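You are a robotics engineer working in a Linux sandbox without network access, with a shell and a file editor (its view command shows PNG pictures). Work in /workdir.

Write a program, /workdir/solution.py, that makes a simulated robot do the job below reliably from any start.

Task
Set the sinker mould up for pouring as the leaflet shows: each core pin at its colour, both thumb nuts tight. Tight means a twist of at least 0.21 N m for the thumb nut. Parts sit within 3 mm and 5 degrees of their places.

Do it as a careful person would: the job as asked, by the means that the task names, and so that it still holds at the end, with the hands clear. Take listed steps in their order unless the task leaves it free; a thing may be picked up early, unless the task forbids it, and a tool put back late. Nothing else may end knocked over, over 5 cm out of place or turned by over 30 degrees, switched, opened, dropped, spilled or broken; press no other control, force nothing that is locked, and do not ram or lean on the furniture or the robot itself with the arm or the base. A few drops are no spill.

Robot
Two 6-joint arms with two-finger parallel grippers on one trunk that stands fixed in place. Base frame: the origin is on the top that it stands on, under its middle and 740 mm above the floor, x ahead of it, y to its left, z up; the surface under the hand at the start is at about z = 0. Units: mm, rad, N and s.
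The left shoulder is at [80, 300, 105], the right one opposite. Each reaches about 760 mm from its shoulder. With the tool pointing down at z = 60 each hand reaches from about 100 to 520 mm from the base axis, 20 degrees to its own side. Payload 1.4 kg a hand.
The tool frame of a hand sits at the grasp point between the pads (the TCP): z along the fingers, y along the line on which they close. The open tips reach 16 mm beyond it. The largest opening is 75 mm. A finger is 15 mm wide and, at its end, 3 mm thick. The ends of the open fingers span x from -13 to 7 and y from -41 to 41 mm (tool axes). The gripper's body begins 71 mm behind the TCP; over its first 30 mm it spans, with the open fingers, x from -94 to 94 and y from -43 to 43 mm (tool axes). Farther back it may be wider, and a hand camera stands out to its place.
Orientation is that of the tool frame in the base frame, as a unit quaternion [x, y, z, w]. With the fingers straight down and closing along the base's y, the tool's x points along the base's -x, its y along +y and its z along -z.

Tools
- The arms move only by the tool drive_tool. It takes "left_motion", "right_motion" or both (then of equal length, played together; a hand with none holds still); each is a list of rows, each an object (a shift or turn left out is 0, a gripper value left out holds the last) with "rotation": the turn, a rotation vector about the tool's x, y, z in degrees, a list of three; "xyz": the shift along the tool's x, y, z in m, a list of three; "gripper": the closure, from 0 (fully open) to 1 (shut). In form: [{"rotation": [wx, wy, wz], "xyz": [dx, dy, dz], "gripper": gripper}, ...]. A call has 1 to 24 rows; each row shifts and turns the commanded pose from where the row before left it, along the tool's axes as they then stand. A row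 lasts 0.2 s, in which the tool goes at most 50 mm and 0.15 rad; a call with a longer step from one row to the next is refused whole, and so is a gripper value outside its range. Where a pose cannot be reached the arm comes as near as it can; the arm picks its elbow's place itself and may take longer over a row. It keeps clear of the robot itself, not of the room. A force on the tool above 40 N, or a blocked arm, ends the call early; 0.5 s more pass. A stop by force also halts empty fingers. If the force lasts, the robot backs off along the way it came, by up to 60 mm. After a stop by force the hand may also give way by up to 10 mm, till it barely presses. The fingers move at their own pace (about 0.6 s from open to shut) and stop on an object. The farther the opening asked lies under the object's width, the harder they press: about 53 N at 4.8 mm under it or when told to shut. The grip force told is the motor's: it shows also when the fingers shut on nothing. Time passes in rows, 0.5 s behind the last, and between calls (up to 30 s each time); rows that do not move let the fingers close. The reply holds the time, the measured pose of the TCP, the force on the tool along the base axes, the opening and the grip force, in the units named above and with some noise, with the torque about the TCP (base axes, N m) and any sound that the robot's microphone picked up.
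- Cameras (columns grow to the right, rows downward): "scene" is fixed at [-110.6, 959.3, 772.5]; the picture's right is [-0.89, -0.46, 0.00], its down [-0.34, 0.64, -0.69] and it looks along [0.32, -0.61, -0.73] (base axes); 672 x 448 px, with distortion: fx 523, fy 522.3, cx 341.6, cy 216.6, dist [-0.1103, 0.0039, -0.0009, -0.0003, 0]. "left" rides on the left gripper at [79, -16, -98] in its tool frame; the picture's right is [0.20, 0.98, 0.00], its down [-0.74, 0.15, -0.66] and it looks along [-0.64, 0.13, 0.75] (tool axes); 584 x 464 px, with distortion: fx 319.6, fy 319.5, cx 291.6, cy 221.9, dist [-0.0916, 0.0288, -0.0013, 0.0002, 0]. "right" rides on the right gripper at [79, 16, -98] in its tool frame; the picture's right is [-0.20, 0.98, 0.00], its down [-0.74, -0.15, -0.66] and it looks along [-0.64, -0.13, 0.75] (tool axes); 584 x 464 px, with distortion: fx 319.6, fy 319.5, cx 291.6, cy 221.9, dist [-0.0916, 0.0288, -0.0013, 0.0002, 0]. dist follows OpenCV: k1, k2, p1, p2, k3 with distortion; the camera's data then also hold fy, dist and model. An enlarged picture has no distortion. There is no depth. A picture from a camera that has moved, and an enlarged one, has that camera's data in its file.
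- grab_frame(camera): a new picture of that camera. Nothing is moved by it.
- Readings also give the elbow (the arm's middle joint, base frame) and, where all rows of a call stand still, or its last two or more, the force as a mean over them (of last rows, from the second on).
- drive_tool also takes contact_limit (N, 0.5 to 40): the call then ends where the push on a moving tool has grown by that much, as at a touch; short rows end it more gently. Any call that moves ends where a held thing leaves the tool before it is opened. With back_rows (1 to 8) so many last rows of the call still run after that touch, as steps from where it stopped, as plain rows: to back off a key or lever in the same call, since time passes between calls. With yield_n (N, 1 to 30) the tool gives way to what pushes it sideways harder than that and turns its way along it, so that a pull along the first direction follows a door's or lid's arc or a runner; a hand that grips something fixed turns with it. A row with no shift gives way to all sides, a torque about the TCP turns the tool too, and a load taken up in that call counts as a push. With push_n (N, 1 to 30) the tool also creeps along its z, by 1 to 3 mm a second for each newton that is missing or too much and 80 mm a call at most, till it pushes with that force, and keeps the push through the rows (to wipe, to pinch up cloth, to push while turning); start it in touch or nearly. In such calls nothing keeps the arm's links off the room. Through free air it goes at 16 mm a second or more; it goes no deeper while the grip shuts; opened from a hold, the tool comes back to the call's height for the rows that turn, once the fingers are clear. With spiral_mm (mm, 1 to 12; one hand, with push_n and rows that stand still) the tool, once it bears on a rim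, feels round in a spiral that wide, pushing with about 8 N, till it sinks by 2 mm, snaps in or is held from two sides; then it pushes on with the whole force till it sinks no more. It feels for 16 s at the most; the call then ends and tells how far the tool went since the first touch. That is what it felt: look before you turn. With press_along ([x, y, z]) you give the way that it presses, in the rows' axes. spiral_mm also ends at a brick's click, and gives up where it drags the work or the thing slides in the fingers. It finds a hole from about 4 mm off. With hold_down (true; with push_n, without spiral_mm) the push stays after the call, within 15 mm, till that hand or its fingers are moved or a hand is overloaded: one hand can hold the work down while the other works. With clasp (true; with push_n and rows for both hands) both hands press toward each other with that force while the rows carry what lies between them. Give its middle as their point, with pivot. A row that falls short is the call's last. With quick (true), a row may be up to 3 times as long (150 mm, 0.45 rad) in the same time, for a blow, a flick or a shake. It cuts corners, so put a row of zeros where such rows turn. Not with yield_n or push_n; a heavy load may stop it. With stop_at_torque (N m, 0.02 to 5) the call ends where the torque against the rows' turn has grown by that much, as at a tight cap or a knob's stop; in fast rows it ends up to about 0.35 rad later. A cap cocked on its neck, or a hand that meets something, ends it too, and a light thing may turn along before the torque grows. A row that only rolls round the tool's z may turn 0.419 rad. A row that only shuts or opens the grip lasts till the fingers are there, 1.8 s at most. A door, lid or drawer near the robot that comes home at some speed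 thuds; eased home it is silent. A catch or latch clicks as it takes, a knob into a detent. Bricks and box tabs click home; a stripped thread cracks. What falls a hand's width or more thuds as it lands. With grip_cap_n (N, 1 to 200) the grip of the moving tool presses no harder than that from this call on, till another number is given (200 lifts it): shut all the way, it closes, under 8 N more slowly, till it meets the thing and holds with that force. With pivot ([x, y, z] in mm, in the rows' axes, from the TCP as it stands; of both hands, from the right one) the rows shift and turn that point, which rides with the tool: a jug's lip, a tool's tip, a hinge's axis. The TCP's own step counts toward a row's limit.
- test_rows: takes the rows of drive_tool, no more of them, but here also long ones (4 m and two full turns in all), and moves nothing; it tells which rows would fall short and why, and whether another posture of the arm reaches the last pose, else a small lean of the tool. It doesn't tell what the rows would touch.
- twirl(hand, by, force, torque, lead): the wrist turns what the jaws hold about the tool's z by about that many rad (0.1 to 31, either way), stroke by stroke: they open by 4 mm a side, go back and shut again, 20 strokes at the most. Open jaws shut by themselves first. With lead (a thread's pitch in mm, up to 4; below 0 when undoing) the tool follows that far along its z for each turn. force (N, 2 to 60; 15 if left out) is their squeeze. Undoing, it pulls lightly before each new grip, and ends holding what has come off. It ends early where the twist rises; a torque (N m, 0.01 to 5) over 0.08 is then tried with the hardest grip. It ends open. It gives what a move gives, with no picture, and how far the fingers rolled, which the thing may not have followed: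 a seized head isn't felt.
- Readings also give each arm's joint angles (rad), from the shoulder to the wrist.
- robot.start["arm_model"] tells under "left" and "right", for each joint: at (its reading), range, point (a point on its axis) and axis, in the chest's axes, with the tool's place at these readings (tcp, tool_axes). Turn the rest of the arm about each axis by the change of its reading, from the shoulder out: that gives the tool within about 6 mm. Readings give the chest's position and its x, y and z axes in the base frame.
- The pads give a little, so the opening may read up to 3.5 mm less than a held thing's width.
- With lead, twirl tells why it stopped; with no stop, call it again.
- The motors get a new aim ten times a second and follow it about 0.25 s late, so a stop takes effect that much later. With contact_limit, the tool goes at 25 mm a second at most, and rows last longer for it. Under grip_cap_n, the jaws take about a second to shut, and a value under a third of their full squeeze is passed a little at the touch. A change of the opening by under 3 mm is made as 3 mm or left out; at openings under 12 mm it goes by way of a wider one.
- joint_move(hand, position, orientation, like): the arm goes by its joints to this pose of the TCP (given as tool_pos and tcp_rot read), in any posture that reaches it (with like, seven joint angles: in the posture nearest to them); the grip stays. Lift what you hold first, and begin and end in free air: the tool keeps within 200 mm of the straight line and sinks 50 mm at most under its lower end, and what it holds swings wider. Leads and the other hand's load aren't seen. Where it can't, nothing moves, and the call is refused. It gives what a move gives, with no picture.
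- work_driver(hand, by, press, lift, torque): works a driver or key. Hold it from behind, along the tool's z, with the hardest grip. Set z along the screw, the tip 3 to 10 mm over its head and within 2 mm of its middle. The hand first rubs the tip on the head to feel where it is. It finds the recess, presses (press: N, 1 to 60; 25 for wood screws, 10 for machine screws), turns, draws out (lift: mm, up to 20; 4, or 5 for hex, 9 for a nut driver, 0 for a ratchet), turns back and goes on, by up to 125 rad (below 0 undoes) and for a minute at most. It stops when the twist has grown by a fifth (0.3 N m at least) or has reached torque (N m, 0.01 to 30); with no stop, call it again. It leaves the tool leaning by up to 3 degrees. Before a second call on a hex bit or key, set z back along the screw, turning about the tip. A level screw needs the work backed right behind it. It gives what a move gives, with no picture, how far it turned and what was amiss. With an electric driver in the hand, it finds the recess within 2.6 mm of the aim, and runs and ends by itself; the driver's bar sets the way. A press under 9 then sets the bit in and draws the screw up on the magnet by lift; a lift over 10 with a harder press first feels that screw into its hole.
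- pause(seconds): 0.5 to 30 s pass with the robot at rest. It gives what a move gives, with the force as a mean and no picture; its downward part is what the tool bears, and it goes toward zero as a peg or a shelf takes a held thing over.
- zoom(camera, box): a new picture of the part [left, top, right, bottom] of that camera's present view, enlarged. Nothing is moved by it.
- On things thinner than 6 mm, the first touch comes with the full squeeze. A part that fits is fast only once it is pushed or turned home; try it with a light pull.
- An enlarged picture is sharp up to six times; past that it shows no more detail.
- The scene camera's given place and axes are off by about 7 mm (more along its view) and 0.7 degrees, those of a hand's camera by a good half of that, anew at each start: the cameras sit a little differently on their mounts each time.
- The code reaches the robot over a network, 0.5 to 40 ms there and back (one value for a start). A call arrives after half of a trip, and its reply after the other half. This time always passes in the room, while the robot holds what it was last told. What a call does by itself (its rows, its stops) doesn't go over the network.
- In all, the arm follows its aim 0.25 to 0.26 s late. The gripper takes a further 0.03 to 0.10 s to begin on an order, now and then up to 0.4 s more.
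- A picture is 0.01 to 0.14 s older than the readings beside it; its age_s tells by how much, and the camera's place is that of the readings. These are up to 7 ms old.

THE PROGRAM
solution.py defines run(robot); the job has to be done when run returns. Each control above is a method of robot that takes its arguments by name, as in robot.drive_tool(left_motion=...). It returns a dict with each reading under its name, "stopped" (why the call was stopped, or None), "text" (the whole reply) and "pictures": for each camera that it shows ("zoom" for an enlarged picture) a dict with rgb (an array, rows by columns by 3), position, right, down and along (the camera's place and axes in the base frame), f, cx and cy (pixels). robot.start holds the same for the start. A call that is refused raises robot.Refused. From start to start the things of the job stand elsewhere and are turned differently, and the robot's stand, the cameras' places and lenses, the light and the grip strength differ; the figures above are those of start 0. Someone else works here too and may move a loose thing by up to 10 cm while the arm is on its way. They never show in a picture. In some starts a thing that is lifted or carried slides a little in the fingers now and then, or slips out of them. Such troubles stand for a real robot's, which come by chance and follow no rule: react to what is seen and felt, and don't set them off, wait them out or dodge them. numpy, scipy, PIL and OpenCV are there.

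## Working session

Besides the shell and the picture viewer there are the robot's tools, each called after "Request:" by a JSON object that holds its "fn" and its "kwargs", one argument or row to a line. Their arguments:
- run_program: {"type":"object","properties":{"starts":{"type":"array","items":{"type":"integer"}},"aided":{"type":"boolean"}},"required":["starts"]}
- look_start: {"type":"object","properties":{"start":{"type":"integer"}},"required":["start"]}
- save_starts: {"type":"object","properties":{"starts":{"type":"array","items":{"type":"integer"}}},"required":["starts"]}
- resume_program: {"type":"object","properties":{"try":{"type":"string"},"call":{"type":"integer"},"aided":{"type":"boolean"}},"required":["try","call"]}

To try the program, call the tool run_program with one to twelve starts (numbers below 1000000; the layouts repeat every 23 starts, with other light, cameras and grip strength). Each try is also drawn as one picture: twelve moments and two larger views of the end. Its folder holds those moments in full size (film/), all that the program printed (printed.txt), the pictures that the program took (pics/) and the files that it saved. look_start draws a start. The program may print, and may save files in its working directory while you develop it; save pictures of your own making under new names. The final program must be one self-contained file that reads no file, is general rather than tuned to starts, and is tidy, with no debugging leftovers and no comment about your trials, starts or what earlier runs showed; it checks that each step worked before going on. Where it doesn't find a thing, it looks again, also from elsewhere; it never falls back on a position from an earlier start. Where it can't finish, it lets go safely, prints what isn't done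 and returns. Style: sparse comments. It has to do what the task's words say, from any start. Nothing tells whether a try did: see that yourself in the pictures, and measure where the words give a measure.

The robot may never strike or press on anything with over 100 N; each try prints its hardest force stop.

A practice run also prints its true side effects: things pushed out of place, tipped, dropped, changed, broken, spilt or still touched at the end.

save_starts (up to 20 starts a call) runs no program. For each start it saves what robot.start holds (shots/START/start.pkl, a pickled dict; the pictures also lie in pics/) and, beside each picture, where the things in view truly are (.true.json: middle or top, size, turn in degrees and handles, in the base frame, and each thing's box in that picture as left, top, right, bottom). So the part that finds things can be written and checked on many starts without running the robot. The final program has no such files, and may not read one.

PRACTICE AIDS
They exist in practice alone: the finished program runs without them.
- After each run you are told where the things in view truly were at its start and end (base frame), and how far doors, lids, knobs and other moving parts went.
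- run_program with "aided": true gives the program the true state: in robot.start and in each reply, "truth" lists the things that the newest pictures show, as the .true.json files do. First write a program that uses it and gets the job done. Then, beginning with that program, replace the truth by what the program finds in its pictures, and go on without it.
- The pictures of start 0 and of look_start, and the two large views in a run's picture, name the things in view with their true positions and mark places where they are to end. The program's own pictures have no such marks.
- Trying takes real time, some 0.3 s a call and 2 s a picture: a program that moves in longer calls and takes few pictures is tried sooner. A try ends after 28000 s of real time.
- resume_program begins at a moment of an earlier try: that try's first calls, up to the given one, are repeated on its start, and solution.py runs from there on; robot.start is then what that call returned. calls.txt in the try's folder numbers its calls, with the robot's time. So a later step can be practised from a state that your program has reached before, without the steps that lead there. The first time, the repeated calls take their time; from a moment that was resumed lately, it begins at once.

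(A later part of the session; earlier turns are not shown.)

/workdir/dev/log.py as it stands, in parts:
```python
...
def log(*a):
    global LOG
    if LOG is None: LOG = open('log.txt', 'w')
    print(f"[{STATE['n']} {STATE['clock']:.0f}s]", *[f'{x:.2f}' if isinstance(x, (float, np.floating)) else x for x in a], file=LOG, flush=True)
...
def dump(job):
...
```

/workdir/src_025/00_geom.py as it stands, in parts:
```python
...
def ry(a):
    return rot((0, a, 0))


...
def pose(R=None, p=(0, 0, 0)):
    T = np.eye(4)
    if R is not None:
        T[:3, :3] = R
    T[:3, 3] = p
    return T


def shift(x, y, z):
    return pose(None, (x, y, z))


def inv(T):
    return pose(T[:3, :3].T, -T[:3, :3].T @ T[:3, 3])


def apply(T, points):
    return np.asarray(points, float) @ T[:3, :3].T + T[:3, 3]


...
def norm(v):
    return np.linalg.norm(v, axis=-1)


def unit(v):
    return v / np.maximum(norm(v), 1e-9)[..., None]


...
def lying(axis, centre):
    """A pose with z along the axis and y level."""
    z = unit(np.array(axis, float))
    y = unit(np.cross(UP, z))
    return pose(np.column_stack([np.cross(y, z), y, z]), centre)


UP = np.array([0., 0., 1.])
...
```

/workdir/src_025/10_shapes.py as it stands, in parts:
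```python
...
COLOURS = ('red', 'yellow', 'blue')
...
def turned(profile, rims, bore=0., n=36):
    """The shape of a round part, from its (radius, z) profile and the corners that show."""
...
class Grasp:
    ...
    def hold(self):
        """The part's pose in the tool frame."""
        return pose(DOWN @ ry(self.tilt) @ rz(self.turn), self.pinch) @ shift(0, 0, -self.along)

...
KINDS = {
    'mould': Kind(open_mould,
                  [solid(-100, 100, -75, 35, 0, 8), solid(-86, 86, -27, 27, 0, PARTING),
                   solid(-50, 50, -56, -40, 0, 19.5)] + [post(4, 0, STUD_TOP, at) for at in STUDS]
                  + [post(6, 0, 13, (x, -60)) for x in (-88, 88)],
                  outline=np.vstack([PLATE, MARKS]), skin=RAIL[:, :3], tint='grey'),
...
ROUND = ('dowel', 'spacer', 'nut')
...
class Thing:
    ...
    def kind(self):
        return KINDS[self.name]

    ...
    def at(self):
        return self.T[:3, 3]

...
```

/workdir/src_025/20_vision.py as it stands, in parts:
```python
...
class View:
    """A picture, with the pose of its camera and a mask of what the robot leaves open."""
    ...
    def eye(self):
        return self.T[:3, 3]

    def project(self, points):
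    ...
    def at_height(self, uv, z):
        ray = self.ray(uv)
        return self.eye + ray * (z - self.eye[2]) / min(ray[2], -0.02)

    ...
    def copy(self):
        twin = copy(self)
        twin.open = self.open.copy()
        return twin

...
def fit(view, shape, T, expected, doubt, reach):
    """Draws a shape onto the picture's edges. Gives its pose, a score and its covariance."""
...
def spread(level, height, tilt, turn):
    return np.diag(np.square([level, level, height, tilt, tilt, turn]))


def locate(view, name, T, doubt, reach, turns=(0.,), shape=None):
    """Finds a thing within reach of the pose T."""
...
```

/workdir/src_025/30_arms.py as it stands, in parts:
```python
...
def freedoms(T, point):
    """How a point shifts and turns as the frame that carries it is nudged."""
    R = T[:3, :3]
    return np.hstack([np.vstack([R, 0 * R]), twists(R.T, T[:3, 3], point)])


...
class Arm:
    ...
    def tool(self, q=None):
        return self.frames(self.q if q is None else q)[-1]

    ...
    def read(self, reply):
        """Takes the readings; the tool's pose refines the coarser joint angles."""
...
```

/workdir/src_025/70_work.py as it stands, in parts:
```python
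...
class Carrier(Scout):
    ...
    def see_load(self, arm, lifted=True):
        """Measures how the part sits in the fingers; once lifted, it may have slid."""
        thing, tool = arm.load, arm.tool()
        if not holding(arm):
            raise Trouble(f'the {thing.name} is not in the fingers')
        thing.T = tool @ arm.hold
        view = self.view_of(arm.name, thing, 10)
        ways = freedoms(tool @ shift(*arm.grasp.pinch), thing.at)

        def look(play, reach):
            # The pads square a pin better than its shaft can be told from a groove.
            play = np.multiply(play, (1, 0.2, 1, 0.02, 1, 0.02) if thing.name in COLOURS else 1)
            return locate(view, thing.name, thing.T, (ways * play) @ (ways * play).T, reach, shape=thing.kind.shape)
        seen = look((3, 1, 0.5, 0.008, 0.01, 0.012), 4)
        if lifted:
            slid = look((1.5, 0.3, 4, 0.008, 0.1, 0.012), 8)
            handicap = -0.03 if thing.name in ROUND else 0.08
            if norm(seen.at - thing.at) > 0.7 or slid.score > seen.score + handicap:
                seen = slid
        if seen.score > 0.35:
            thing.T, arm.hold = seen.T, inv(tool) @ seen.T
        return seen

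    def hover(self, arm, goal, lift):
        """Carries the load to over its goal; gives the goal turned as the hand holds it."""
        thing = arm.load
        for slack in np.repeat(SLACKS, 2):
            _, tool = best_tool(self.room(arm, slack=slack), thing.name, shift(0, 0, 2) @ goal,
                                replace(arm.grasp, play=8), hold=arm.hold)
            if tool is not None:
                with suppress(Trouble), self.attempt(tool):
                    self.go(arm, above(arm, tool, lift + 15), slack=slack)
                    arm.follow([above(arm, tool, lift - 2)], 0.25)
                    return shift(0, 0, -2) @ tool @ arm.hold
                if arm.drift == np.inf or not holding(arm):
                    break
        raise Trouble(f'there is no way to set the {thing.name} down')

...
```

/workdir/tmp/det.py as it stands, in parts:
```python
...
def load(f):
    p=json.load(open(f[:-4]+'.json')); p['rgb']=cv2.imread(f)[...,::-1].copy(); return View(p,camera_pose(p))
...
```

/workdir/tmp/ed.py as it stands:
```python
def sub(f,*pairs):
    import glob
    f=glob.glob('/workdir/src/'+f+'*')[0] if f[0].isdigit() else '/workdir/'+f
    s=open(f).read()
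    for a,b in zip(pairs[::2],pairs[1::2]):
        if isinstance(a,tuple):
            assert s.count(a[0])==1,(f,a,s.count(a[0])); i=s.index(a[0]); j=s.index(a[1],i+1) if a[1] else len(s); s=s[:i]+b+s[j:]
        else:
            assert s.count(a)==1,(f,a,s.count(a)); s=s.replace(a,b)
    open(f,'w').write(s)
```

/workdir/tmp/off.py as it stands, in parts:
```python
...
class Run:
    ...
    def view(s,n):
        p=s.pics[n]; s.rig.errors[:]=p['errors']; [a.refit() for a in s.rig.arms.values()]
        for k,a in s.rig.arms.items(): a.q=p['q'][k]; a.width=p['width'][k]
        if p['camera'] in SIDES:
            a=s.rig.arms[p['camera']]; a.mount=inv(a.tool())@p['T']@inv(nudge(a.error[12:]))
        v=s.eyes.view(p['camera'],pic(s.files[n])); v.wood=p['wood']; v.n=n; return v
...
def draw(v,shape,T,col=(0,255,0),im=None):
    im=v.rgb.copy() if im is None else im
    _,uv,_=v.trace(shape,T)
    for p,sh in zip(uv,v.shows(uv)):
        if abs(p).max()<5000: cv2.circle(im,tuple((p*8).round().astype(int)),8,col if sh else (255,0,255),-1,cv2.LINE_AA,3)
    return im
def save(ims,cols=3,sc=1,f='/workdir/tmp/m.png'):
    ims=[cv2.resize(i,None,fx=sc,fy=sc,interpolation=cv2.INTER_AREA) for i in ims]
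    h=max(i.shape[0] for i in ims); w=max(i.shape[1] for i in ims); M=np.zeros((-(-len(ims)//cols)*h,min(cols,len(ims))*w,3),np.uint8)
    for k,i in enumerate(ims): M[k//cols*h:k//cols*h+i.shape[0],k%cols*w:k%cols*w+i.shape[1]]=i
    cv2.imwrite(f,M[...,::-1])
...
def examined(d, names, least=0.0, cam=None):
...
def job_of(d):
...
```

View /workdir/tmp/m.png

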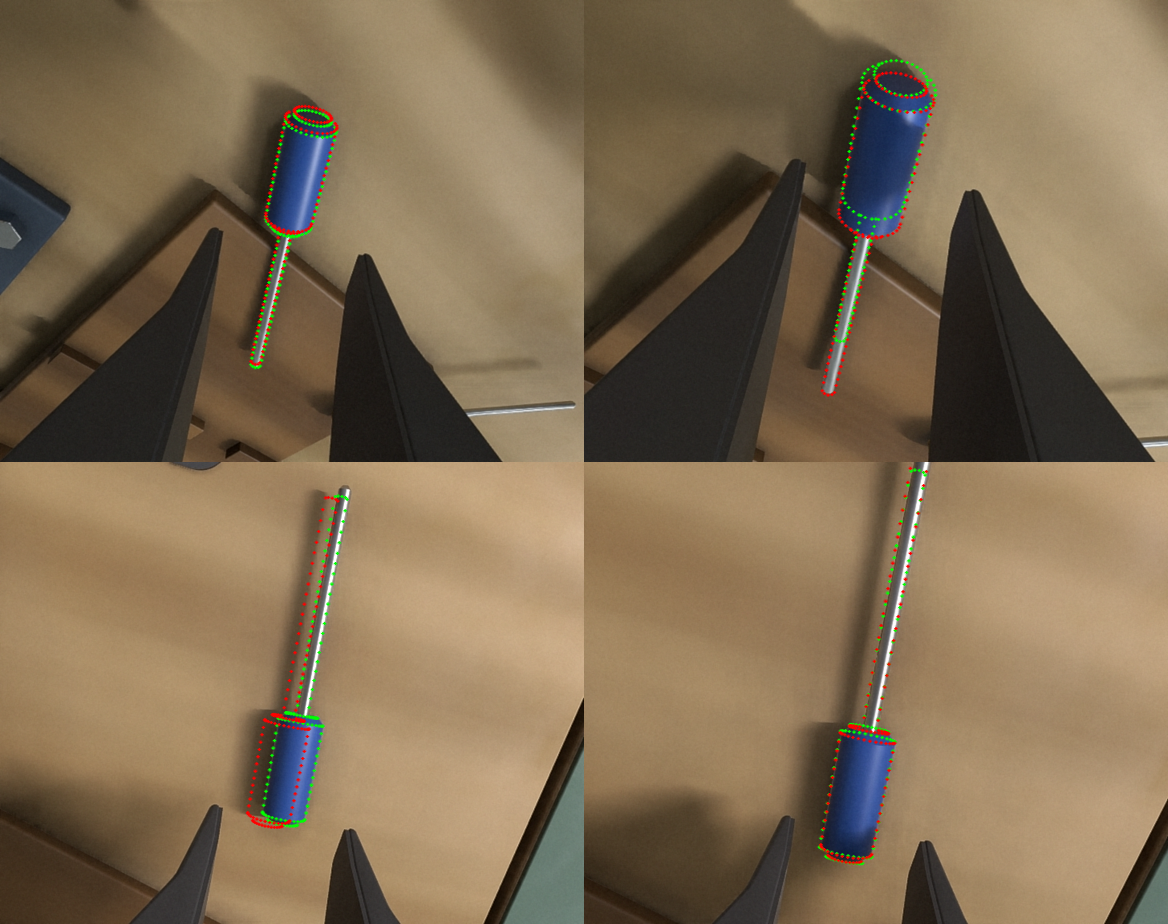

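```bash
cd /workdir; sed -n 1,113p src/10_shapes.py | grep -n "def flanks" -A14; grep -n "def core" -A12 src/10_shapes.py; grep -n "def cylinder\|def barrel\|def rod" -A12 src/10_shapes.py; sed -n 160,216p src/10_shapes.py
```

```text
34:def flanks(r, z0, z1, n, eye, at=(0, 0)):
35-    to_eye = eye[:2] - at
36-    half = np.arccos(min(1., r / max(norm(to_eye), 1e-6)))
37-    spots = [at + r * np.array([np.cos(a), np.sin(a)])
38-             for a in (heading(to_eye) - half, heading(to_eye) + half)]
39-    return np.vstack([line((*p, z0), (*p, z1), n) for p in spots])
40-
41-
42-def slab(outline, z_low, eye):
43-    """The silhouette of an upright prism, from the outline of its top."""
44-    E = outline.copy()
45-    E[faces_eye(E, eye), 2] = z_low
46-    return E
47-
48-
270:def rods(*parts):
271-    return np.vstack([beads(a, b, int(norm(np.subtract(b, a)) / 22) + 2, r) for a, b, r in parts])
272-
273-
274-def carry(T, balls):
275-    return np.column_stack([apply(T, balls[:, :3]), balls[:, 3]])
276-
277-
278-def balls_of(kind):
279-    """Balls (centre, radius) that roughly fill a kind of thing."""
280-    balls = []
281-    for box in kind.solids:
282-        r = box[3:6].min()
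    shape: object
    solids: list
    count: int = 1
    outline: np.ndarray = None  # edges of its top face
    skin: np.ndarray = None     # points that show its colour
    tint: str = None
    tell: object = None         # the shape of what tells it from its likes
    plain: float = 0.45         # the least score of a sighting that counts
    sure: float = 0.6           # the least score of one that ends the search
    rest: float = 0.            # height of its origin over what it rests on
    grasp: Grasp = None
    weight: float = 0.
    catches: tuple = ()         # the heights over its place at which it may catch


KINDS = {
    'mould': Kind(open_mould,
                  [solid(-100, 100, -75, 35, 0, 8), solid(-86, 86, -27, 27, 0, PARTING),
                   solid(-50, 50, -56, -40, 0, 19.5)] + [post(4, 0, STUD_TOP, at) for at in STUDS]
                  + [post(6, 0, 13, (x, -60)) for x in (-88, 88)],
                  outline=np.vstack([PLATE, MARKS]), skin=RAIL[:, :3], tint='grey'),
    'pin board': Kind(pin_board,
                      [solid(-110, 110, -57, 57, 0, 8), solid(60, 96, -44, 44, 0, 20)]
                      + [solid(-23, -12, y - 13, y + 13, 0, 13) for y in (-44, 0, 44)],
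                      outline=PIN_BOARD, skin=frame(-90, 90, -40, 40, 8, 15)[:, :3], tint='dark wood',
                      tell=lambda eye: RACKS, plain=0.6),
    'peg board': Kind(peg_board,
                      [solid(-113, 113, -40, 40, 0, 10), solid(-100, -64, -18, 18, 0, 34),
                       post(12, 0, 165, (-82, 0)), post(26, 0, 60, (-2, 0)), post(10, 0, 68, (78, 0))],
                      outline=PEG_BOARD, skin=frame(-100, 100, -30, 30, 10, 15)[:, :3], tint='dark wood',
                      tell=pegs, plain=0.72),
    'stand': Kind(None, [post(51, 0, 45)]),
    'foot': Kind(None, [solid(-36, 36, -100, 100, 0, 4), post(36, 0, 140)]),
    'top': Kind(lambda eye: TOP_FACE, [solid(-86, 86, -27, 27, -8, 8)], outline=TOP_FACE,
                skin=frame(-80, 80, -22, 22, 8, 15)[:, :3], tint='grey', tell=lambda eye: TOP_HOLES,
                plain=0.55, rest=8, grasp=Grasp(54, (0, 0, TIP + 1)), weight=3.8, catches=(43, 26, 15)),
    'dowel': Kind(turned([(3.8, -14), (5, -12.7), (5, 12.7), (3.8, 14)], (0, 1, 2, 3), n=24),
                  [post(5, -14, 14)], 2, ring(4.6, 13.5, 24), ring(2, 14, 6)[:, :3], 'grey',
                  rest=14, grasp=Grasp(10, (0, 0, TIP - 5), 9), catches=(13,)),
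    'spacer': Kind(turned([(9.35, -5), (9.95, -4.3), (9.95, 4.3), (9.35, 5)], (1, 2), bore=4.46),
                   [post(10, -5, 5)], 2, np.vstack([ring(9.8, 5, 36), ring(4.46, 5, 20)]),
                   ring(7, 5, 12)[:, :3], 'grey', lambda eye: ring(4.46, 5, 24),
                   sure=0.72, rest=5, grasp=Grasp(20, (0, 0, TIP - 2.5)), catches=(27, 10)),
    'nut': Kind(turned([(9, -7.5), (9.01, -1.71), (15.15, -1.7), (15.15, 6.4), (14, 7.5)],
                       (0, 2, 3), bore=4.3),
                [post(15.5, -7.5, 7.5)], 2, np.vstack([ring(15, 7.5, 40), ring(4.3, 7.5, 24)]),
                ring(9, 7.5, 12)[:, :3], 'yellow', lambda eye: ring(4.3, 7.5, 24),
                rest=7.5, grasp=Grasp(30.5, (0, 0, TIP - 6), 2.5), catches=(17,)),
}
KINDS.update({colour: Kind(
    turned([(5, -17), (7, -15), (7, 15), (5, 17), (shaft, 17.01), (shaft, 76)], (0, 1, 2, 3, 5), n=30),
    [post(6.5, -17, 17), post(1.8, 17, 77)], skin=np.vstack([ring(5, z, 8) for z in (-12, -4, 4, 12)])[:, :3],
    tint=colour, tell=partial(flanks, shaft, 22, 75, 25),
    rest=6.5, grasp=Grasp(13, (0, 0, TIP - 4), tilt=np.pi / 2), catches=(2,))
    for colour, shaft in zip(COLOURS, (1., 1.4, 1.8))})
LYING_DOWEL = replace(KINDS['dowel'], outline=frame(-13.5, 13.5, -4.5, 4.5, 0, 1), rest=5)
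BOARDS = ('peg board', 'pin board')
```

```bash
cd /workdir; cat > tmp/t.py <<'EOF'
exec(open('/workdir/tmp/off.py').read())
cases=[]
for d in sorted(glob.glob('/workdir/runs/02[45]_start*')):
    for r,n,name,a,b,s in examined(d,COLOURS,0.5,['left','right']):
        k=max(k for k in r.pics if k<=n)
        if norm(r.pics[k]['T'][:3,3]-b[:3,3])<200:
            cases.append((d[-11:],n,name,r.view(k),a,b,s))
pickle.dump([(d,n,name,v.__dict__,a,b,s) for d,n,name,v,a,b,s in cases],open('/workdir/tmp/pins.pkl','wb'))
for c in COLOURS:
    cs=[x for x in cases if x[2]==c]
    print(c,len(cs),'pitch',np.sort([x[5][2,2] for x in cs]))
    for rad in np.arange(0.8,2.01,0.1):
        sh=turned([(5, -17), (7, -15), (7, 15), (5, 17), (rad, 17.01), (rad, 76)], (0, 1, 2, 3, 5), n=30)
        out=[]
        for d,n,name,v,a,b,s in cs:
            T,sc,_=fit(v,sh,b,b,spread(5,0.05,0.08,0.05),6); out.append((sc,T[2,2]))
        out=np.array(out); print('  ',round(rad,1),out[:,0].mean().round(3),np.median(out[:,1]).round(3))
EOF
python tmp/t.py
```

```text
red 82 pitch [-0.28 -0.2  -0.2  -0.18 -0.15 -0.14 -0.14 -0.02 -0.01 -0.01 -0.01  0.   -0.   -0.   -0.    0.    0.   -0.   -0.   -0.   -0.   -0.   -0.   -0.    0.   -0.   -0.   -0.   -0.   -0.   -0.
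 -0.   -0.   -0.   -0.   -0.   -0.   -0.   -0.   -0.   -0.   -0.   -0.    0.01  0.01  0.01  0.01  0.01  0.01  0.01  0.01  0.01  0.01  0.01  0.01  0.01  0.01  0.01  0.01  0.01  0.01  0.03
  0.03  0.03  0.03  0.03  0.03  0.03  0.04  0.05  0.05  0.06  0.07  0.07  0.16  0.17  0.19  0.2   0.21  0.21  0.3   0.33]
   0.8 0.66 0.007
   0.9 0.68 0.006
   1.0 0.689 0.004
   1.1 0.689 0.004
   1.2 0.672 0.003
   1.3 0.636 0.002
   1.4 0.591 0.001
   1.5 0.565 0.0
   1.6 0.552 0.001
   1.7 0.548 0.001
   1.8 0.543 0.001
   1.9 0.53 0.001
   2.0 0.521 0.001
yellow 195 pitch [-0.17 -0.09 -0.08 -0.04 -0.03 -0.03 -0.02 -0.01 -0.01 -0.01 -0.01 -0.01 -0.01  0.    0.    0.    0.   -0.   -0.   -0.    0.    0.    0.    0.    0.   -0.   -0.   -0.    0.    0.    0.
  0.    0.    0.   -0.   -0.    0.    0.    0.    0.    0.    0.01  0.01  0.01  0.01  0.01  0.01  0.01  0.01  0.01  0.01  0.01  0.01  0.01  0.01  0.01  0.01  0.01  0.01  0.01  0.01  0.01
  0.01  0.01  0.01  0.01  0.01  0.01  0.01  0.01  0.01  0.01  0.01  0.01  0.01  0.01  0.01  0.01  0.01  0.01  0.01  0.01  0.01  0.01  0.01  0.01  0.01  0.01  0.01  0.01  0.01  0.01  0.01
  0.01  0.01  0.01  0.01  0.01  0.02  0.02  0.02  0.02  0.02  0.02  0.02  0.02  0.02  0.02  0.02  0.02  0.02  0.02  0.02  0.02  0.02  0.02  0.02  0.02  0.02  0.02  0.02  0.02  0.02  0.02
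  0.02  0.02  0.02  0.02  0.02  0.02  0.02  0.02  0.02  0.02  0.02  0.02  0.02  0.02  0.02  0.02  0.02  0.02  0.02  0.02  0.02  0.03  0.03  0.03  0.03  0.03  0.03  0.03  0.03  0.03  0.03
  0.03  0.03  0.03  0.03  0.03  0.03  0.03  0.03  0.03  0.03  0.03  0.03  0.03  0.03  0.03  0.03  0.03  0.03  0.03  0.03  0.03  0.03  0.03  0.03  0.03  0.03  0.03  0.03  0.03  0.03  0.03
  0.03  0.03  0.03  0.03  0.04  0.04  0.04  0.05  0.08]
   0.8 0.622 0.022
   0.9 0.645 0.022
   1.0 0.643 0.021
   1.1 0.643 0.019
   1.2 0.65 0.018
   1.3 0.676 0.017
   1.4 0.69 0.015
   1.5 0.677 0.014
   1.6 0.636 0.012
   1.7 0.59 0.01
   1.8 0.556 0.01
   1.9 0.545 0.01
   2.0 0.542 0.012
blue 64 pitch [-0.23 -0.19 -0.19 -0.14 -0.11 -0.07 -0.07 -0.02 -0.01  0.    0.    0.    0.    0.    0.    0.    0.    0.    0.    0.    0.    0.    0.    0.    0.    0.    0.    0.    0.    0.    0.
  0.    0.01  0.01  0.01  0.01  0.01  0.01  0.01  0.01  0.01  0.01  0.01  0.01  0.01  0.01  0.01  0.01  0.02  0.02  0.02  0.02  0.02  0.02  0.02  0.05  0.05  0.05  0.05  0.06  0.06  0.08
  0.08  0.08]
   0.8 0.617 0.011
   0.9 0.624 0.012
   1.0 0.624 0.012
   1.1 0.633 0.012
   1.2 0.639 0.011
   1.3 0.661 0.01
   1.4 0.674 0.01
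   1.5 0.677 0.009
   1.6 0.683 0.008
   1.7 0.68 0.006
   1.8 0.668 0.005
   1.9 0.639 0.004
   2.0 0.6 0.003
```

```bash
cd /workdir; grep -n "^def turned" -A22 src/10_shapes.py; cat > tmp/pins.py <<'EOF'
exec(open('/workdir/tmp/off.py').read())
cases=[]
for d,n,name,vd,a,b,s in pickle.load(open('/workdir/tmp/pins.pkl','rb')):
    v=View.__new__(View); v.__dict__=vd; cases.append((d,n,name,v,a,b,s))
EOF
cat > tmp/t.py <<'EOF'
exec(open('/workdir/tmp/pins.py').read())
ims=[]
for d,n,name,v,a,b,s in cases:
    if abs(b[2,2])>.065:
        print(len(ims),d,n,name,a[:3,3],a[2,2].round(2),'->',b[:3,3],b[2,2].round(2),s,'tipz',apply(b,(0,0,76))[2].round(1))
        if abs(b[2,2])>.1: ims.append(draw(v,KINDS[name].shape,b))
save(ims,6,.55)
EOF
python tmp/t.py
```

```text
62:def turned(profile, rims, bore=0., n=36):
63-    """The shape of a round part, from its (radius, z) profile and the corners that show."""
64-    r, z = np.array(profile, float).T
65-    rings = [ring(r[i], z[i], n if r[i] > 3 else 10) for i in rims] + ([ring(bore, z[-1], n)] if bore else [])
66-    walls = [i for i in range(len(r) - 1) if r[i] == r[i + 1]]
67-    steps = np.array([0.4, 1, 2, 4, 7, 11, 16])[:, None, None]
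68-
69-    def shape(eye):
70-        E = np.vstack(rings + [flanks(r[i], z[i], z[i + 1], int((z[i + 1] - z[i]) ** 0.75), eye)
71-                               for i in walls])
72-        way = E[:, :3] + steps * unit(eye - E[:, :3])
73-        inside = norm(way[..., :2]) < np.interp(way[..., 2], z, r, 0, 0) - 0.03
74-        return E[~inside.any(0)]
75-    return shape
76-
77-
78-PLATE = frame(-99.8, 99.8, -74.8, 34.9, 7.1, 5)
79-MARKS = np.vstack([frame(x - 9.05, x + 9.05, -73.45, -65.35, 8.35, 2.6) for x in GROOVES])
80-BOLTS = np.vstack([ring(5.25, 12.8, 10, (x, -60)) for x in (-88, 88)])
81-RAIL = frame(-49.8, 49.8, -55.9, -40.3, 18.7, 7)
82-BLOCK = np.vstack([frame(-86, 86, -27.05, 27.05, PARTING, 4)]
83-                  + [ring(5.15, PARTING, 16, at) for at in HOLES])
84-TOP_RIM = frame(-86, 86, -27, 27, 8, 4)
0 024_start48 295 yellow [ 96.1 626.6   6.8] 0.03 -> [ 97.3 626.5   8. ] -0.09 0.72 tipz 1.2
0 024_start49 324 red [170.   70.    6.5] 0.0 -> [199.2  73.5  10.3] -0.28 0.7 tipz -10.9
1 024_start50 429 red [192.6 399.2  14.7] -0.04 -> [195.6 399.7   9.9] 0.3 0.74 tipz 32.6
2 024_start50 435 red [194.3 400.1  14.5] -0.0 -> [194.9 399.4  11.3] 0.33 0.74 tipz 36.3
3 024_start50 441 red [192.7 400.   15.5] 0.04 -> [196.4 400.3   9.5] 0.21 0.62 tipz 25.5
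4 024_start50 447 red [192.8 399.9  15.3] 0.05 -> [190.5 400.1  17.6] 0.2 0.61 tipz 32.9
5 024_start50 470 red [193.4 398.9  15.3] 0.03 -> [196.8 399.2   9.4] 0.21 0.6 tipz 25.4
6 024_start50 473 red [196.8 399.2   9.4] 0.21 -> [198.2 399.2   8.5] 0.16 0.68 tipz 20.7
7 024_start50 476 red [198.2 399.2   8.5] 0.16 -> [198.9 399.3   8.8] 0.17 0.56 tipz 21.7
8 024_start50 873 red [196.9 387.4   8.2] 0.1 -> [199.6 390.7   9.6] 0.19 0.67 tipz 24.0
9 024_start50 942 yellow [138.8 519.2   6.5] 0.01 -> [139.6 519.2   8.5] -0.17 0.63 tipz -4.4
10 024_start50 1820 yellow [140.  610.    6.5] 0.0 -> [139.4 609.    7.7] 0.08 0.68 tipz 13.8
10 024_start52 285 blue [ 96.4 614.3   7.1] 0.04 -> [ 95.6 614.    7.5] -0.11 0.64 tipz -0.9
11 024_start54 356 red [247.9  75.3  16.8] -0.12 -> [250.7  74.2  16.8] -0.18 0.62 tipz 3.1
12 024_start54 360 red [250.7  74.2  16.8] -0.18 -> [251.2  74.5  16.9] -0.14 0.63 tipz 6.3
13 024_start54 399 yellow [207.4 193.7   6.6] 0.01 -> [206.4 193.9   7.7] -0.08 0.78 tipz 1.6
13 024_start55 1121 blue [ 80.  130.    6.5] 0.0 -> [ 78.9 130.1   7.6] -0.07 0.52 tipz 2.3
13 025_start58 268 red [140.7 481.7   7.3] 0.06 -> [140.7 484.7   7.5] 0.07 0.79 tipz 12.8
13 025_start58 272 red [140.7 484.7   7.5] 0.07 -> [141.  484.4   7.5] 0.07 0.81 tipz 12.8
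13 025_start59 209 blue [196.7 573.4  16.3] -0.15 -> [196.1 572.5  16.8] -0.19 0.79 tipz 2.3
14 025_start59 213 blue [196.1 572.5  16.8] -0.19 -> [196.7 572.3  16.8] -0.19 0.8 tipz 2.3
15 025_start60 171 blue [194.3 147.7   7.7] 0.07 -> [195.1 148.5   7.7] 0.08 0.65 tipz 13.8
15 025_start60 177 blue [195.1 148.5   7.7] 0.08 -> [192.1 146.    8.2] -0.14 0.61 tipz -2.4
16 025_start63 264 red [198.  384.7  17. ] -0.19 -> [199.  383.2  17.2] -0.14 0.7 tipz 6.5
17 025_start63 268 red [199.  383.2  17.2] -0.14 -> [199.9 383.9  17.2] -0.2 0.63 tipz 2.0
18 025_start63 280 red [199.9 383.9  17.2] -0.2 -> [199.3 383.2  17.2] -0.15 0.71 tipz 5.8
19 025_start63 284 red [199.3 383.2  17.2] -0.15 -> [199.7 383.5  16.7] -0.2 0.65 tipz 1.5
20 025_start67 218 blue [166.7 435.3   6.6] -0.03 -> [164.9 439.5   7.5] -0.07 0.63 tipz 2.2
20 025_start67 221 blue [164.9 439.5   7.5] -0.07 -> [164.3 439.2   9.6] -0.23 0.56 tipz -7.9
21 025_start67 609 blue [236.6 130.7  27.4] 0.09 -> [237.3 130.2  27.3] 0.08 0.72 tipz 33.4
21 025_start67 612 blue [237.3 130.2  27.3] 0.08 -> [237.2 130.2  27.3] 0.08 0.75 tipz 33.4
```

View /workdir/tmp/m.png

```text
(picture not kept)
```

```bash
cd /workdir; cat > tmp/e.py <<'EOF'
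from ed import sub
sub('10',"(1., 1.4, 1.8)","(1.05, 1.4, 1.7)")
sub('20',"def find_lying_dowels(",'''def pitched(view, pin, sink):
    """A pin at the slope that fits best. Its tip hangs down only from a raised handle."""
    level = pin.at[2] - 15 * abs(pin.T[2, 2])
    axis, uv = unit(pin.T[:3, 2] * (1, 1, 0)), view.project(pin.at)
    poses = [lying(axis + slope * UP, view.at_height(uv, level + 15 * abs(slope)))
             for slope in np.arange(-0.2 * (level > 10), 0.33, 0.05)]
    return max((locate(view, pin.name, T, spread(5, sink, 0.01, 0.03), 4, (-0.02, 0, 0.02)) for T in poses),
               key=lambda thing: thing.score - 0.2 * abs(thing.T[2, 2]))


def find_lying_dowels(''')
EOF
cd tmp && python e.py; cd ..; cat > tmp/t.py <<'EOF'
exec(open('/workdir/tmp/pins.py').read())
t0=time.time(); out=[]; ims=[]
sel=[c for i,c in enumerate(cases) if abs(c[5][2,2])>.035 or i%4==0]
for d,n,name,v,a,b,s in sel:
    p=pitched(v,Thing(name,b),0.05); out.append((p.score-s,b[2,2],p.T[2,2]))
    if abs(b[2,2]-p.T[2,2])>.025:
        print(len(ims),d,n,name,a[2,2].round(2),'->',b[:3,3],b[2,2].round(2),s,'=>',p.at,p.T[2,2].round(2),round(p.score,2)); ims.append(draw(v,KINDS[name].shape,p.T))
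out=np.array(out); print((time.time()-t0)/len(sel),len(sel),np.percentile(out[:,0],[0,5,50,95,100]))
save(ims,6,.55)
EOF
python tmp/t.py
```

```text
0 024_start48 295 yellow 0.03 -> [ 97.3 626.5   8. ] -0.09 0.72 => [ 97.23 626.66   6.68] -0.0 0.73
1 024_start48 302 yellow -0.01 -> [ 96.7 626.7   7.7] -0.04 0.71 => [ 96.7  626.83   7.13] -0.0 0.73
2 024_start49 324 red 0.0 -> [199.2  73.5  10.3] -0.28 0.7 => [199.32  72.84   6.11] 0.01 0.53
3 024_start50 438 red 0.33 -> [192.7 400.   15.5] 0.04 0.71 => [194.04 399.93  14.89] -0.01 0.73
4 024_start50 441 red 0.04 -> [196.4 400.3   9.5] 0.21 0.62 => [195.03 400.23  10.83] 0.31 0.78
5 024_start50 444 red 0.21 -> [192.8 399.9  15.3] 0.05 0.66 => [193.81 399.9   14.55] 0.01 0.7
6 024_start50 447 red 0.05 -> [190.5 400.1  17.6] 0.2 0.61 => [190.62 400.12  16.83] 0.17 0.67
7 024_start50 467 red 0.24 -> [193.4 398.9  15.3] 0.03 0.74 => [193.96 398.93  14.85] 0.0 0.76
8 024_start50 470 red 0.03 -> [196.8 399.2   9.4] 0.21 0.6 => [195.5  399.16  10.73] 0.31 0.78
9 024_start50 473 red 0.21 -> [198.2 399.2   8.5] 0.16 0.68 => [195.58 399.1   10.6 ] 0.31 0.73
10 024_start50 476 red 0.16 -> [198.9 399.3   8.8] 0.17 0.56 => [195.9  399.16  10.75] 0.31 0.77
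11 024_start50 873 red 0.1 -> [199.6 390.7   9.6] 0.19 0.67 => [197.6  390.27  11.26] 0.33 0.83
12 024_start50 942 yellow 0.01 -> [139.6 519.2   8.5] -0.17 0.63 => [139.49 519.52   6.71] 0.02 0.63
13 024_start50 1820 yellow 0.0 -> [139.4 609.    7.7] 0.08 0.68 => [139.36 609.07   7.26] 0.02 0.68
14 024_start52 285 blue 0.04 -> [ 95.6 614.    7.5] -0.11 0.64 => [ 94.33 613.86   8.08] 0.06 0.78
15 024_start54 399 yellow 0.01 -> [206.4 193.9   7.7] -0.08 0.78 => [206.26 194.12   6.51] 0.01 0.79
16 024_start55 1121 blue 0.0 -> [ 78.9 130.1   7.6] -0.07 0.52 => [ 78.85 129.84   6.54] -0.02 0.59
17 025_start60 177 blue 0.08 -> [192.1 146.    8.2] -0.14 0.61 => [195.11 148.13   7.58] 0.08 0.74
18 025_start63 268 red -0.14 -> [199.9 383.9  17.2] -0.2 0.63 => [199.6  382.54  15.69] -0.13 0.65
19 025_start63 284 red -0.15 -> [199.7 383.5  16.7] -0.2 0.65 => [199.39 382.66  15.15] -0.17 0.71
20 025_start67 218 blue -0.03 -> [164.9 439.5   7.5] -0.07 0.63 => [164.9  439.64   6.44] -0.03 0.76
21 025_start67 221 blue -0.07 -> [164.3 439.2   9.6] -0.23 0.56 => [165.05 439.61   6.92] 0.0 0.7
0.3954091900486057 118 [-0.17 -0.02  0.02  0.13  0.21]
```

```bash
cd /workdir; cat > tmp/e.py <<'EOF'
from ed import sub
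sub('20',("def pitched(","def find_lying_dowels("),'''def pitched(view, pin, levels, sink):
    """A pin with its handle on one of these levels, at the slope that fits best."""
    axis, uv = unit(pin.T[:3, 2] * (1, 1, 0)), view.project(pin.at)
    poses = [lying(axis + slope * UP, view.at_height(uv, level + pin.kind.rest + 15 * abs(slope)))
             for level in np.unique(np.round(levels)) for slope in np.arange(-0.2 * (level > 4), 0.33, 0.05)]
    return max((locate(view, pin.name, T, spread(5, sink, 0.01, 0.03), 4, (-0.02, 0, 0.02)) for T in poses),
               key=lambda thing: thing.score - 0.1 * abs(thing.T[2, 2]))


''')
sub('50',"""        if drop:
            spot""","""        if name in COLOURS:
            level = seen.at[2] - rest - drop
            seen = pitched(view, seen, [level] + [z for z in levels if abs(z - level) < 11], sink)
        elif drop:
            spot""")
EOF
cd tmp && python e.py; cd ..; grep -n "def freedoms" -A10 src/*.py; grep -n "load\|examine" dev/log.py; cat > tmp/t.py <<'EOF'
import re,glob,numpy as np
for d in sorted(glob.glob('/workdir/runs/025_start*')):
    s=[]
    for l in open(d+'/log.txt'):
        m=re.match(r'\[(\d+) .*\] plan (\w+)',l)
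        if m: name=m[2]; s.append('|'+name[0]) if name in('red','yellow','blue') else 0
        m=re.match(r'\[(\d+) .*\] load (\S+)',l)
        if m and name in('red','yellow','blue'): s.append(m[2][2:])
    print(d[-2:],' '.join(s))
EOF
python tmp/t.py
```

```text
src/30_arms.py:11:def freedoms(T, point):
src/30_arms.py-12-    """How a point shifts and turns as the frame that carries it is nudged."""
src/30_arms.py-13-    R = T[:3, :3]
src/30_arms.py-14-    return np.hstack([np.vstack([R, 0 * R]), twists(R.T, T[:3, 3], point)])
src/30_arms.py-15-
src/30_arms.py-16-
src/30_arms.py-17-def rows_between(A, B):
src/30_arms.py-18-    d = between(A, B)
src/30_arms.py-19-    return max(norm(d[:3]) / 49, norm(d[3:]) / 0.147)
src/30_arms.py-20-
src/30_arms.py-21-
63:after(Scout, 'examine', lambda s, r, c, g, reach: log('examine', c, show(g), '->', show(r)))
65:after(Carrier, 'see_load', lambda s, r, arm, *a, **k: log('load', r.score, 'w', arm.width, arm.hold[:3, 3], arm.hold[:3, 2].round(3).tolist()))
93:before(Job, 'lay_down', lambda s, arm, p: log('LAY', arm.load.name, p[:3, 3], p[:3, 2]))
49 |b 85 85 90 |y 85 91 91 |r 00 09 |r 82 88 89
58 |y 82 88 91 |b 64 74 79 |r 41 44 45
59 |y 73 88 83 |b 80 86 83 |r 00 00 |r 81 79 85
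60 |b 34 39 43 37 34 41 38 38 38 37 32 |r |r 82 83 86 88 87 |b 77 77 84 |y 38 38 |y 79 88 86
61 |r 89 79 82 |y 42 40 |y 81 82 87 |b 78 77 82
62 |r 88 86 90 |b 52 50 |b |b 78 91 87 |y 77 90 89
63 |b 86 80 87 |r |r 79 82 87 |y 85 82 81
64 |b 84 79 88 |r 85 88 90 |y 88 88 88
65 |b |r |r 83 80 82 |y 87 88 |y 89 88 91 |b |b 87 85 88
66 |y 90 90 91 |b 81 81 82 |r 00 00 |r 86 88 88
67 |r 87 89 90 |b 28 33 34 38 39 39 36 42 40 39 32 |b 85 81 87 87 87 87 83 83 84 83 89 |y |y |y
68 |b 74 71 79 |y |y |y 46 60 60 |r 66 74 |r 79 79 84
```

```bash
cd /workdir; cat > tmp/e.py <<'EOF'
from ed import sub
sub('70',("        ways = freedoms(tool @ shift","    def hover("),'''        pinch = tool @ shift(*arm.grasp.pinch)
        ways = freedoms(pinch, thing.at)

        def look(play, reach, swing=0.):
            # The pads square a pin better than its shaft can be told from a groove.
            play = np.multiply(play, (1, 0.2, 1, 0.02, 1, 0.02) if thing.name in COLOURS else 1)
            T = pinch @ pose(ry(swing)) @ inv(pinch) @ thing.T
            return locate(view, thing.name, T, (ways * play) @ (ways * play).T, reach, shape=thing.kind.shape)
        seen = look((3, 1, 0.5, 0.008, 0.01, 0.012), 4)
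        if lifted:
            swings = np.arange(-0.3, 0.31, 0.075) if thing.name in COLOURS and seen.score < 0.65 else [0.]
            slid = max((look((1.5, 0.3, 4, 0.008, 0.1, 0.012), 8, swing) for swing in swings), key=lambda t: t.score)
            handicap = -0.03 if thing.name in ROUND else 0.08
            if norm(seen.at - thing.at) > 0.7 or slid.score > seen.score + handicap:
                seen = slid
        if seen.score > 0.35:
            thing.T, arm.hold = seen.T, inv(tool) @ seen.T
        return seen

''')
EOF
cd tmp && python e.py; cd ..; cat > tmp/t.py <<'EOF'
exec(open('/workdir/tmp/off.py').read())
ims=[]
for d in ('58','60','61','62','67','68'):
    d='/workdir/runs/025_start'+d; r=Run(d); j=job_of(d); j.rig=r.rig; j.eyes=r.eyes; k=0
    for l in open(d+'/log.txt'):
        m=re.match(r'\[(\d+) .*\] plan (\w+)',l)
        if m: name=m[2]; k=0; pl=l[l.index('slack'):][:50]
        m=re.match(r'\[(\d+) .*\] load (\S+) w (\S+) \[(.*?)\] \[(.*?)\]',l)
        if m and name in COLOURS and 0.1<float(m[2])<.65:
            k+=1
            if k not in(2,): continue
            n=int(m[1]); v=r.view(n); arm=r.rig.arms[v.camera]; r.eyes.close=lambda *a:v.copy()
            z=np.array(m[5].split(','),float); z=unit(z); y=unit(np.cross(z,np.cross((0,1,0),z))); H=pose(np.column_stack([np.cross(y,z),y,z]),np.array(m[4].split(),float))
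            arm.load=Thing(name,np.eye(4)); arm.hold=H; arm.grasp=KINDS[name].grasp
            s=j.see_load(arm); a=(round(s.score,2),arm.hold[:3,3].round(1),arm.hold[:3,2].round(3)); s=j.see_load(arm)
            print(d[-2:],n,name,pl,m[2],H[:3,3],H[:3,2],'->',*a,'->',round(s.score,2),arm.hold[:3,3].round(1),arm.hold[:3,2].round(3))
            ims.append(draw(v,KINDS[name].shape,s.T,im=draw(v,KINDS[name].shape,arm.tool()@H,(255,0,0))))
save(ims,4,.7)
EOF
python tmp/t.py
```

```text
58 285 red slack 1 grasp [-10.  90.   8.   0.] z [ 0.04  0.05 0.44 [-10.02  -0.14  12.58] [-1.   -0.    0.01] -> 0.44 [-10.1  -0.1  12.6] [-1.   -0.    0.01] -> 0.44 [-10.1  -0.1  12.7] [-1.   -0.    0.01]
60 192 blue slack 0 grasp [ 0. 90. 18.  0.] z [ 0.06  0.04 -1. 0.39 [-1.17 -0.05  7.89] [-1.  0.  0.] -> 0.69 [-3.5 -0.2 11.7] [-0.97  0.   -0.23] -> 0.77 [-3.3 -0.5 11.3] [-0.97  0.   -0.22]Traceback (most recent call last):
  File "/workdir/tmp/t.py", line 15, in <module>
    s=j.see_load(arm); a=(round(s.score,2),arm.hold[:3,3].round(1),arm.hold[:3,2].round(3)); s=j.see_load(arm)
  File "/workdir/src/70_work.py", line 130, in see_load
    raise Trouble(f'the {thing.name} is not in the fingers')
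Trouble: the yellow is not in the fingers
```

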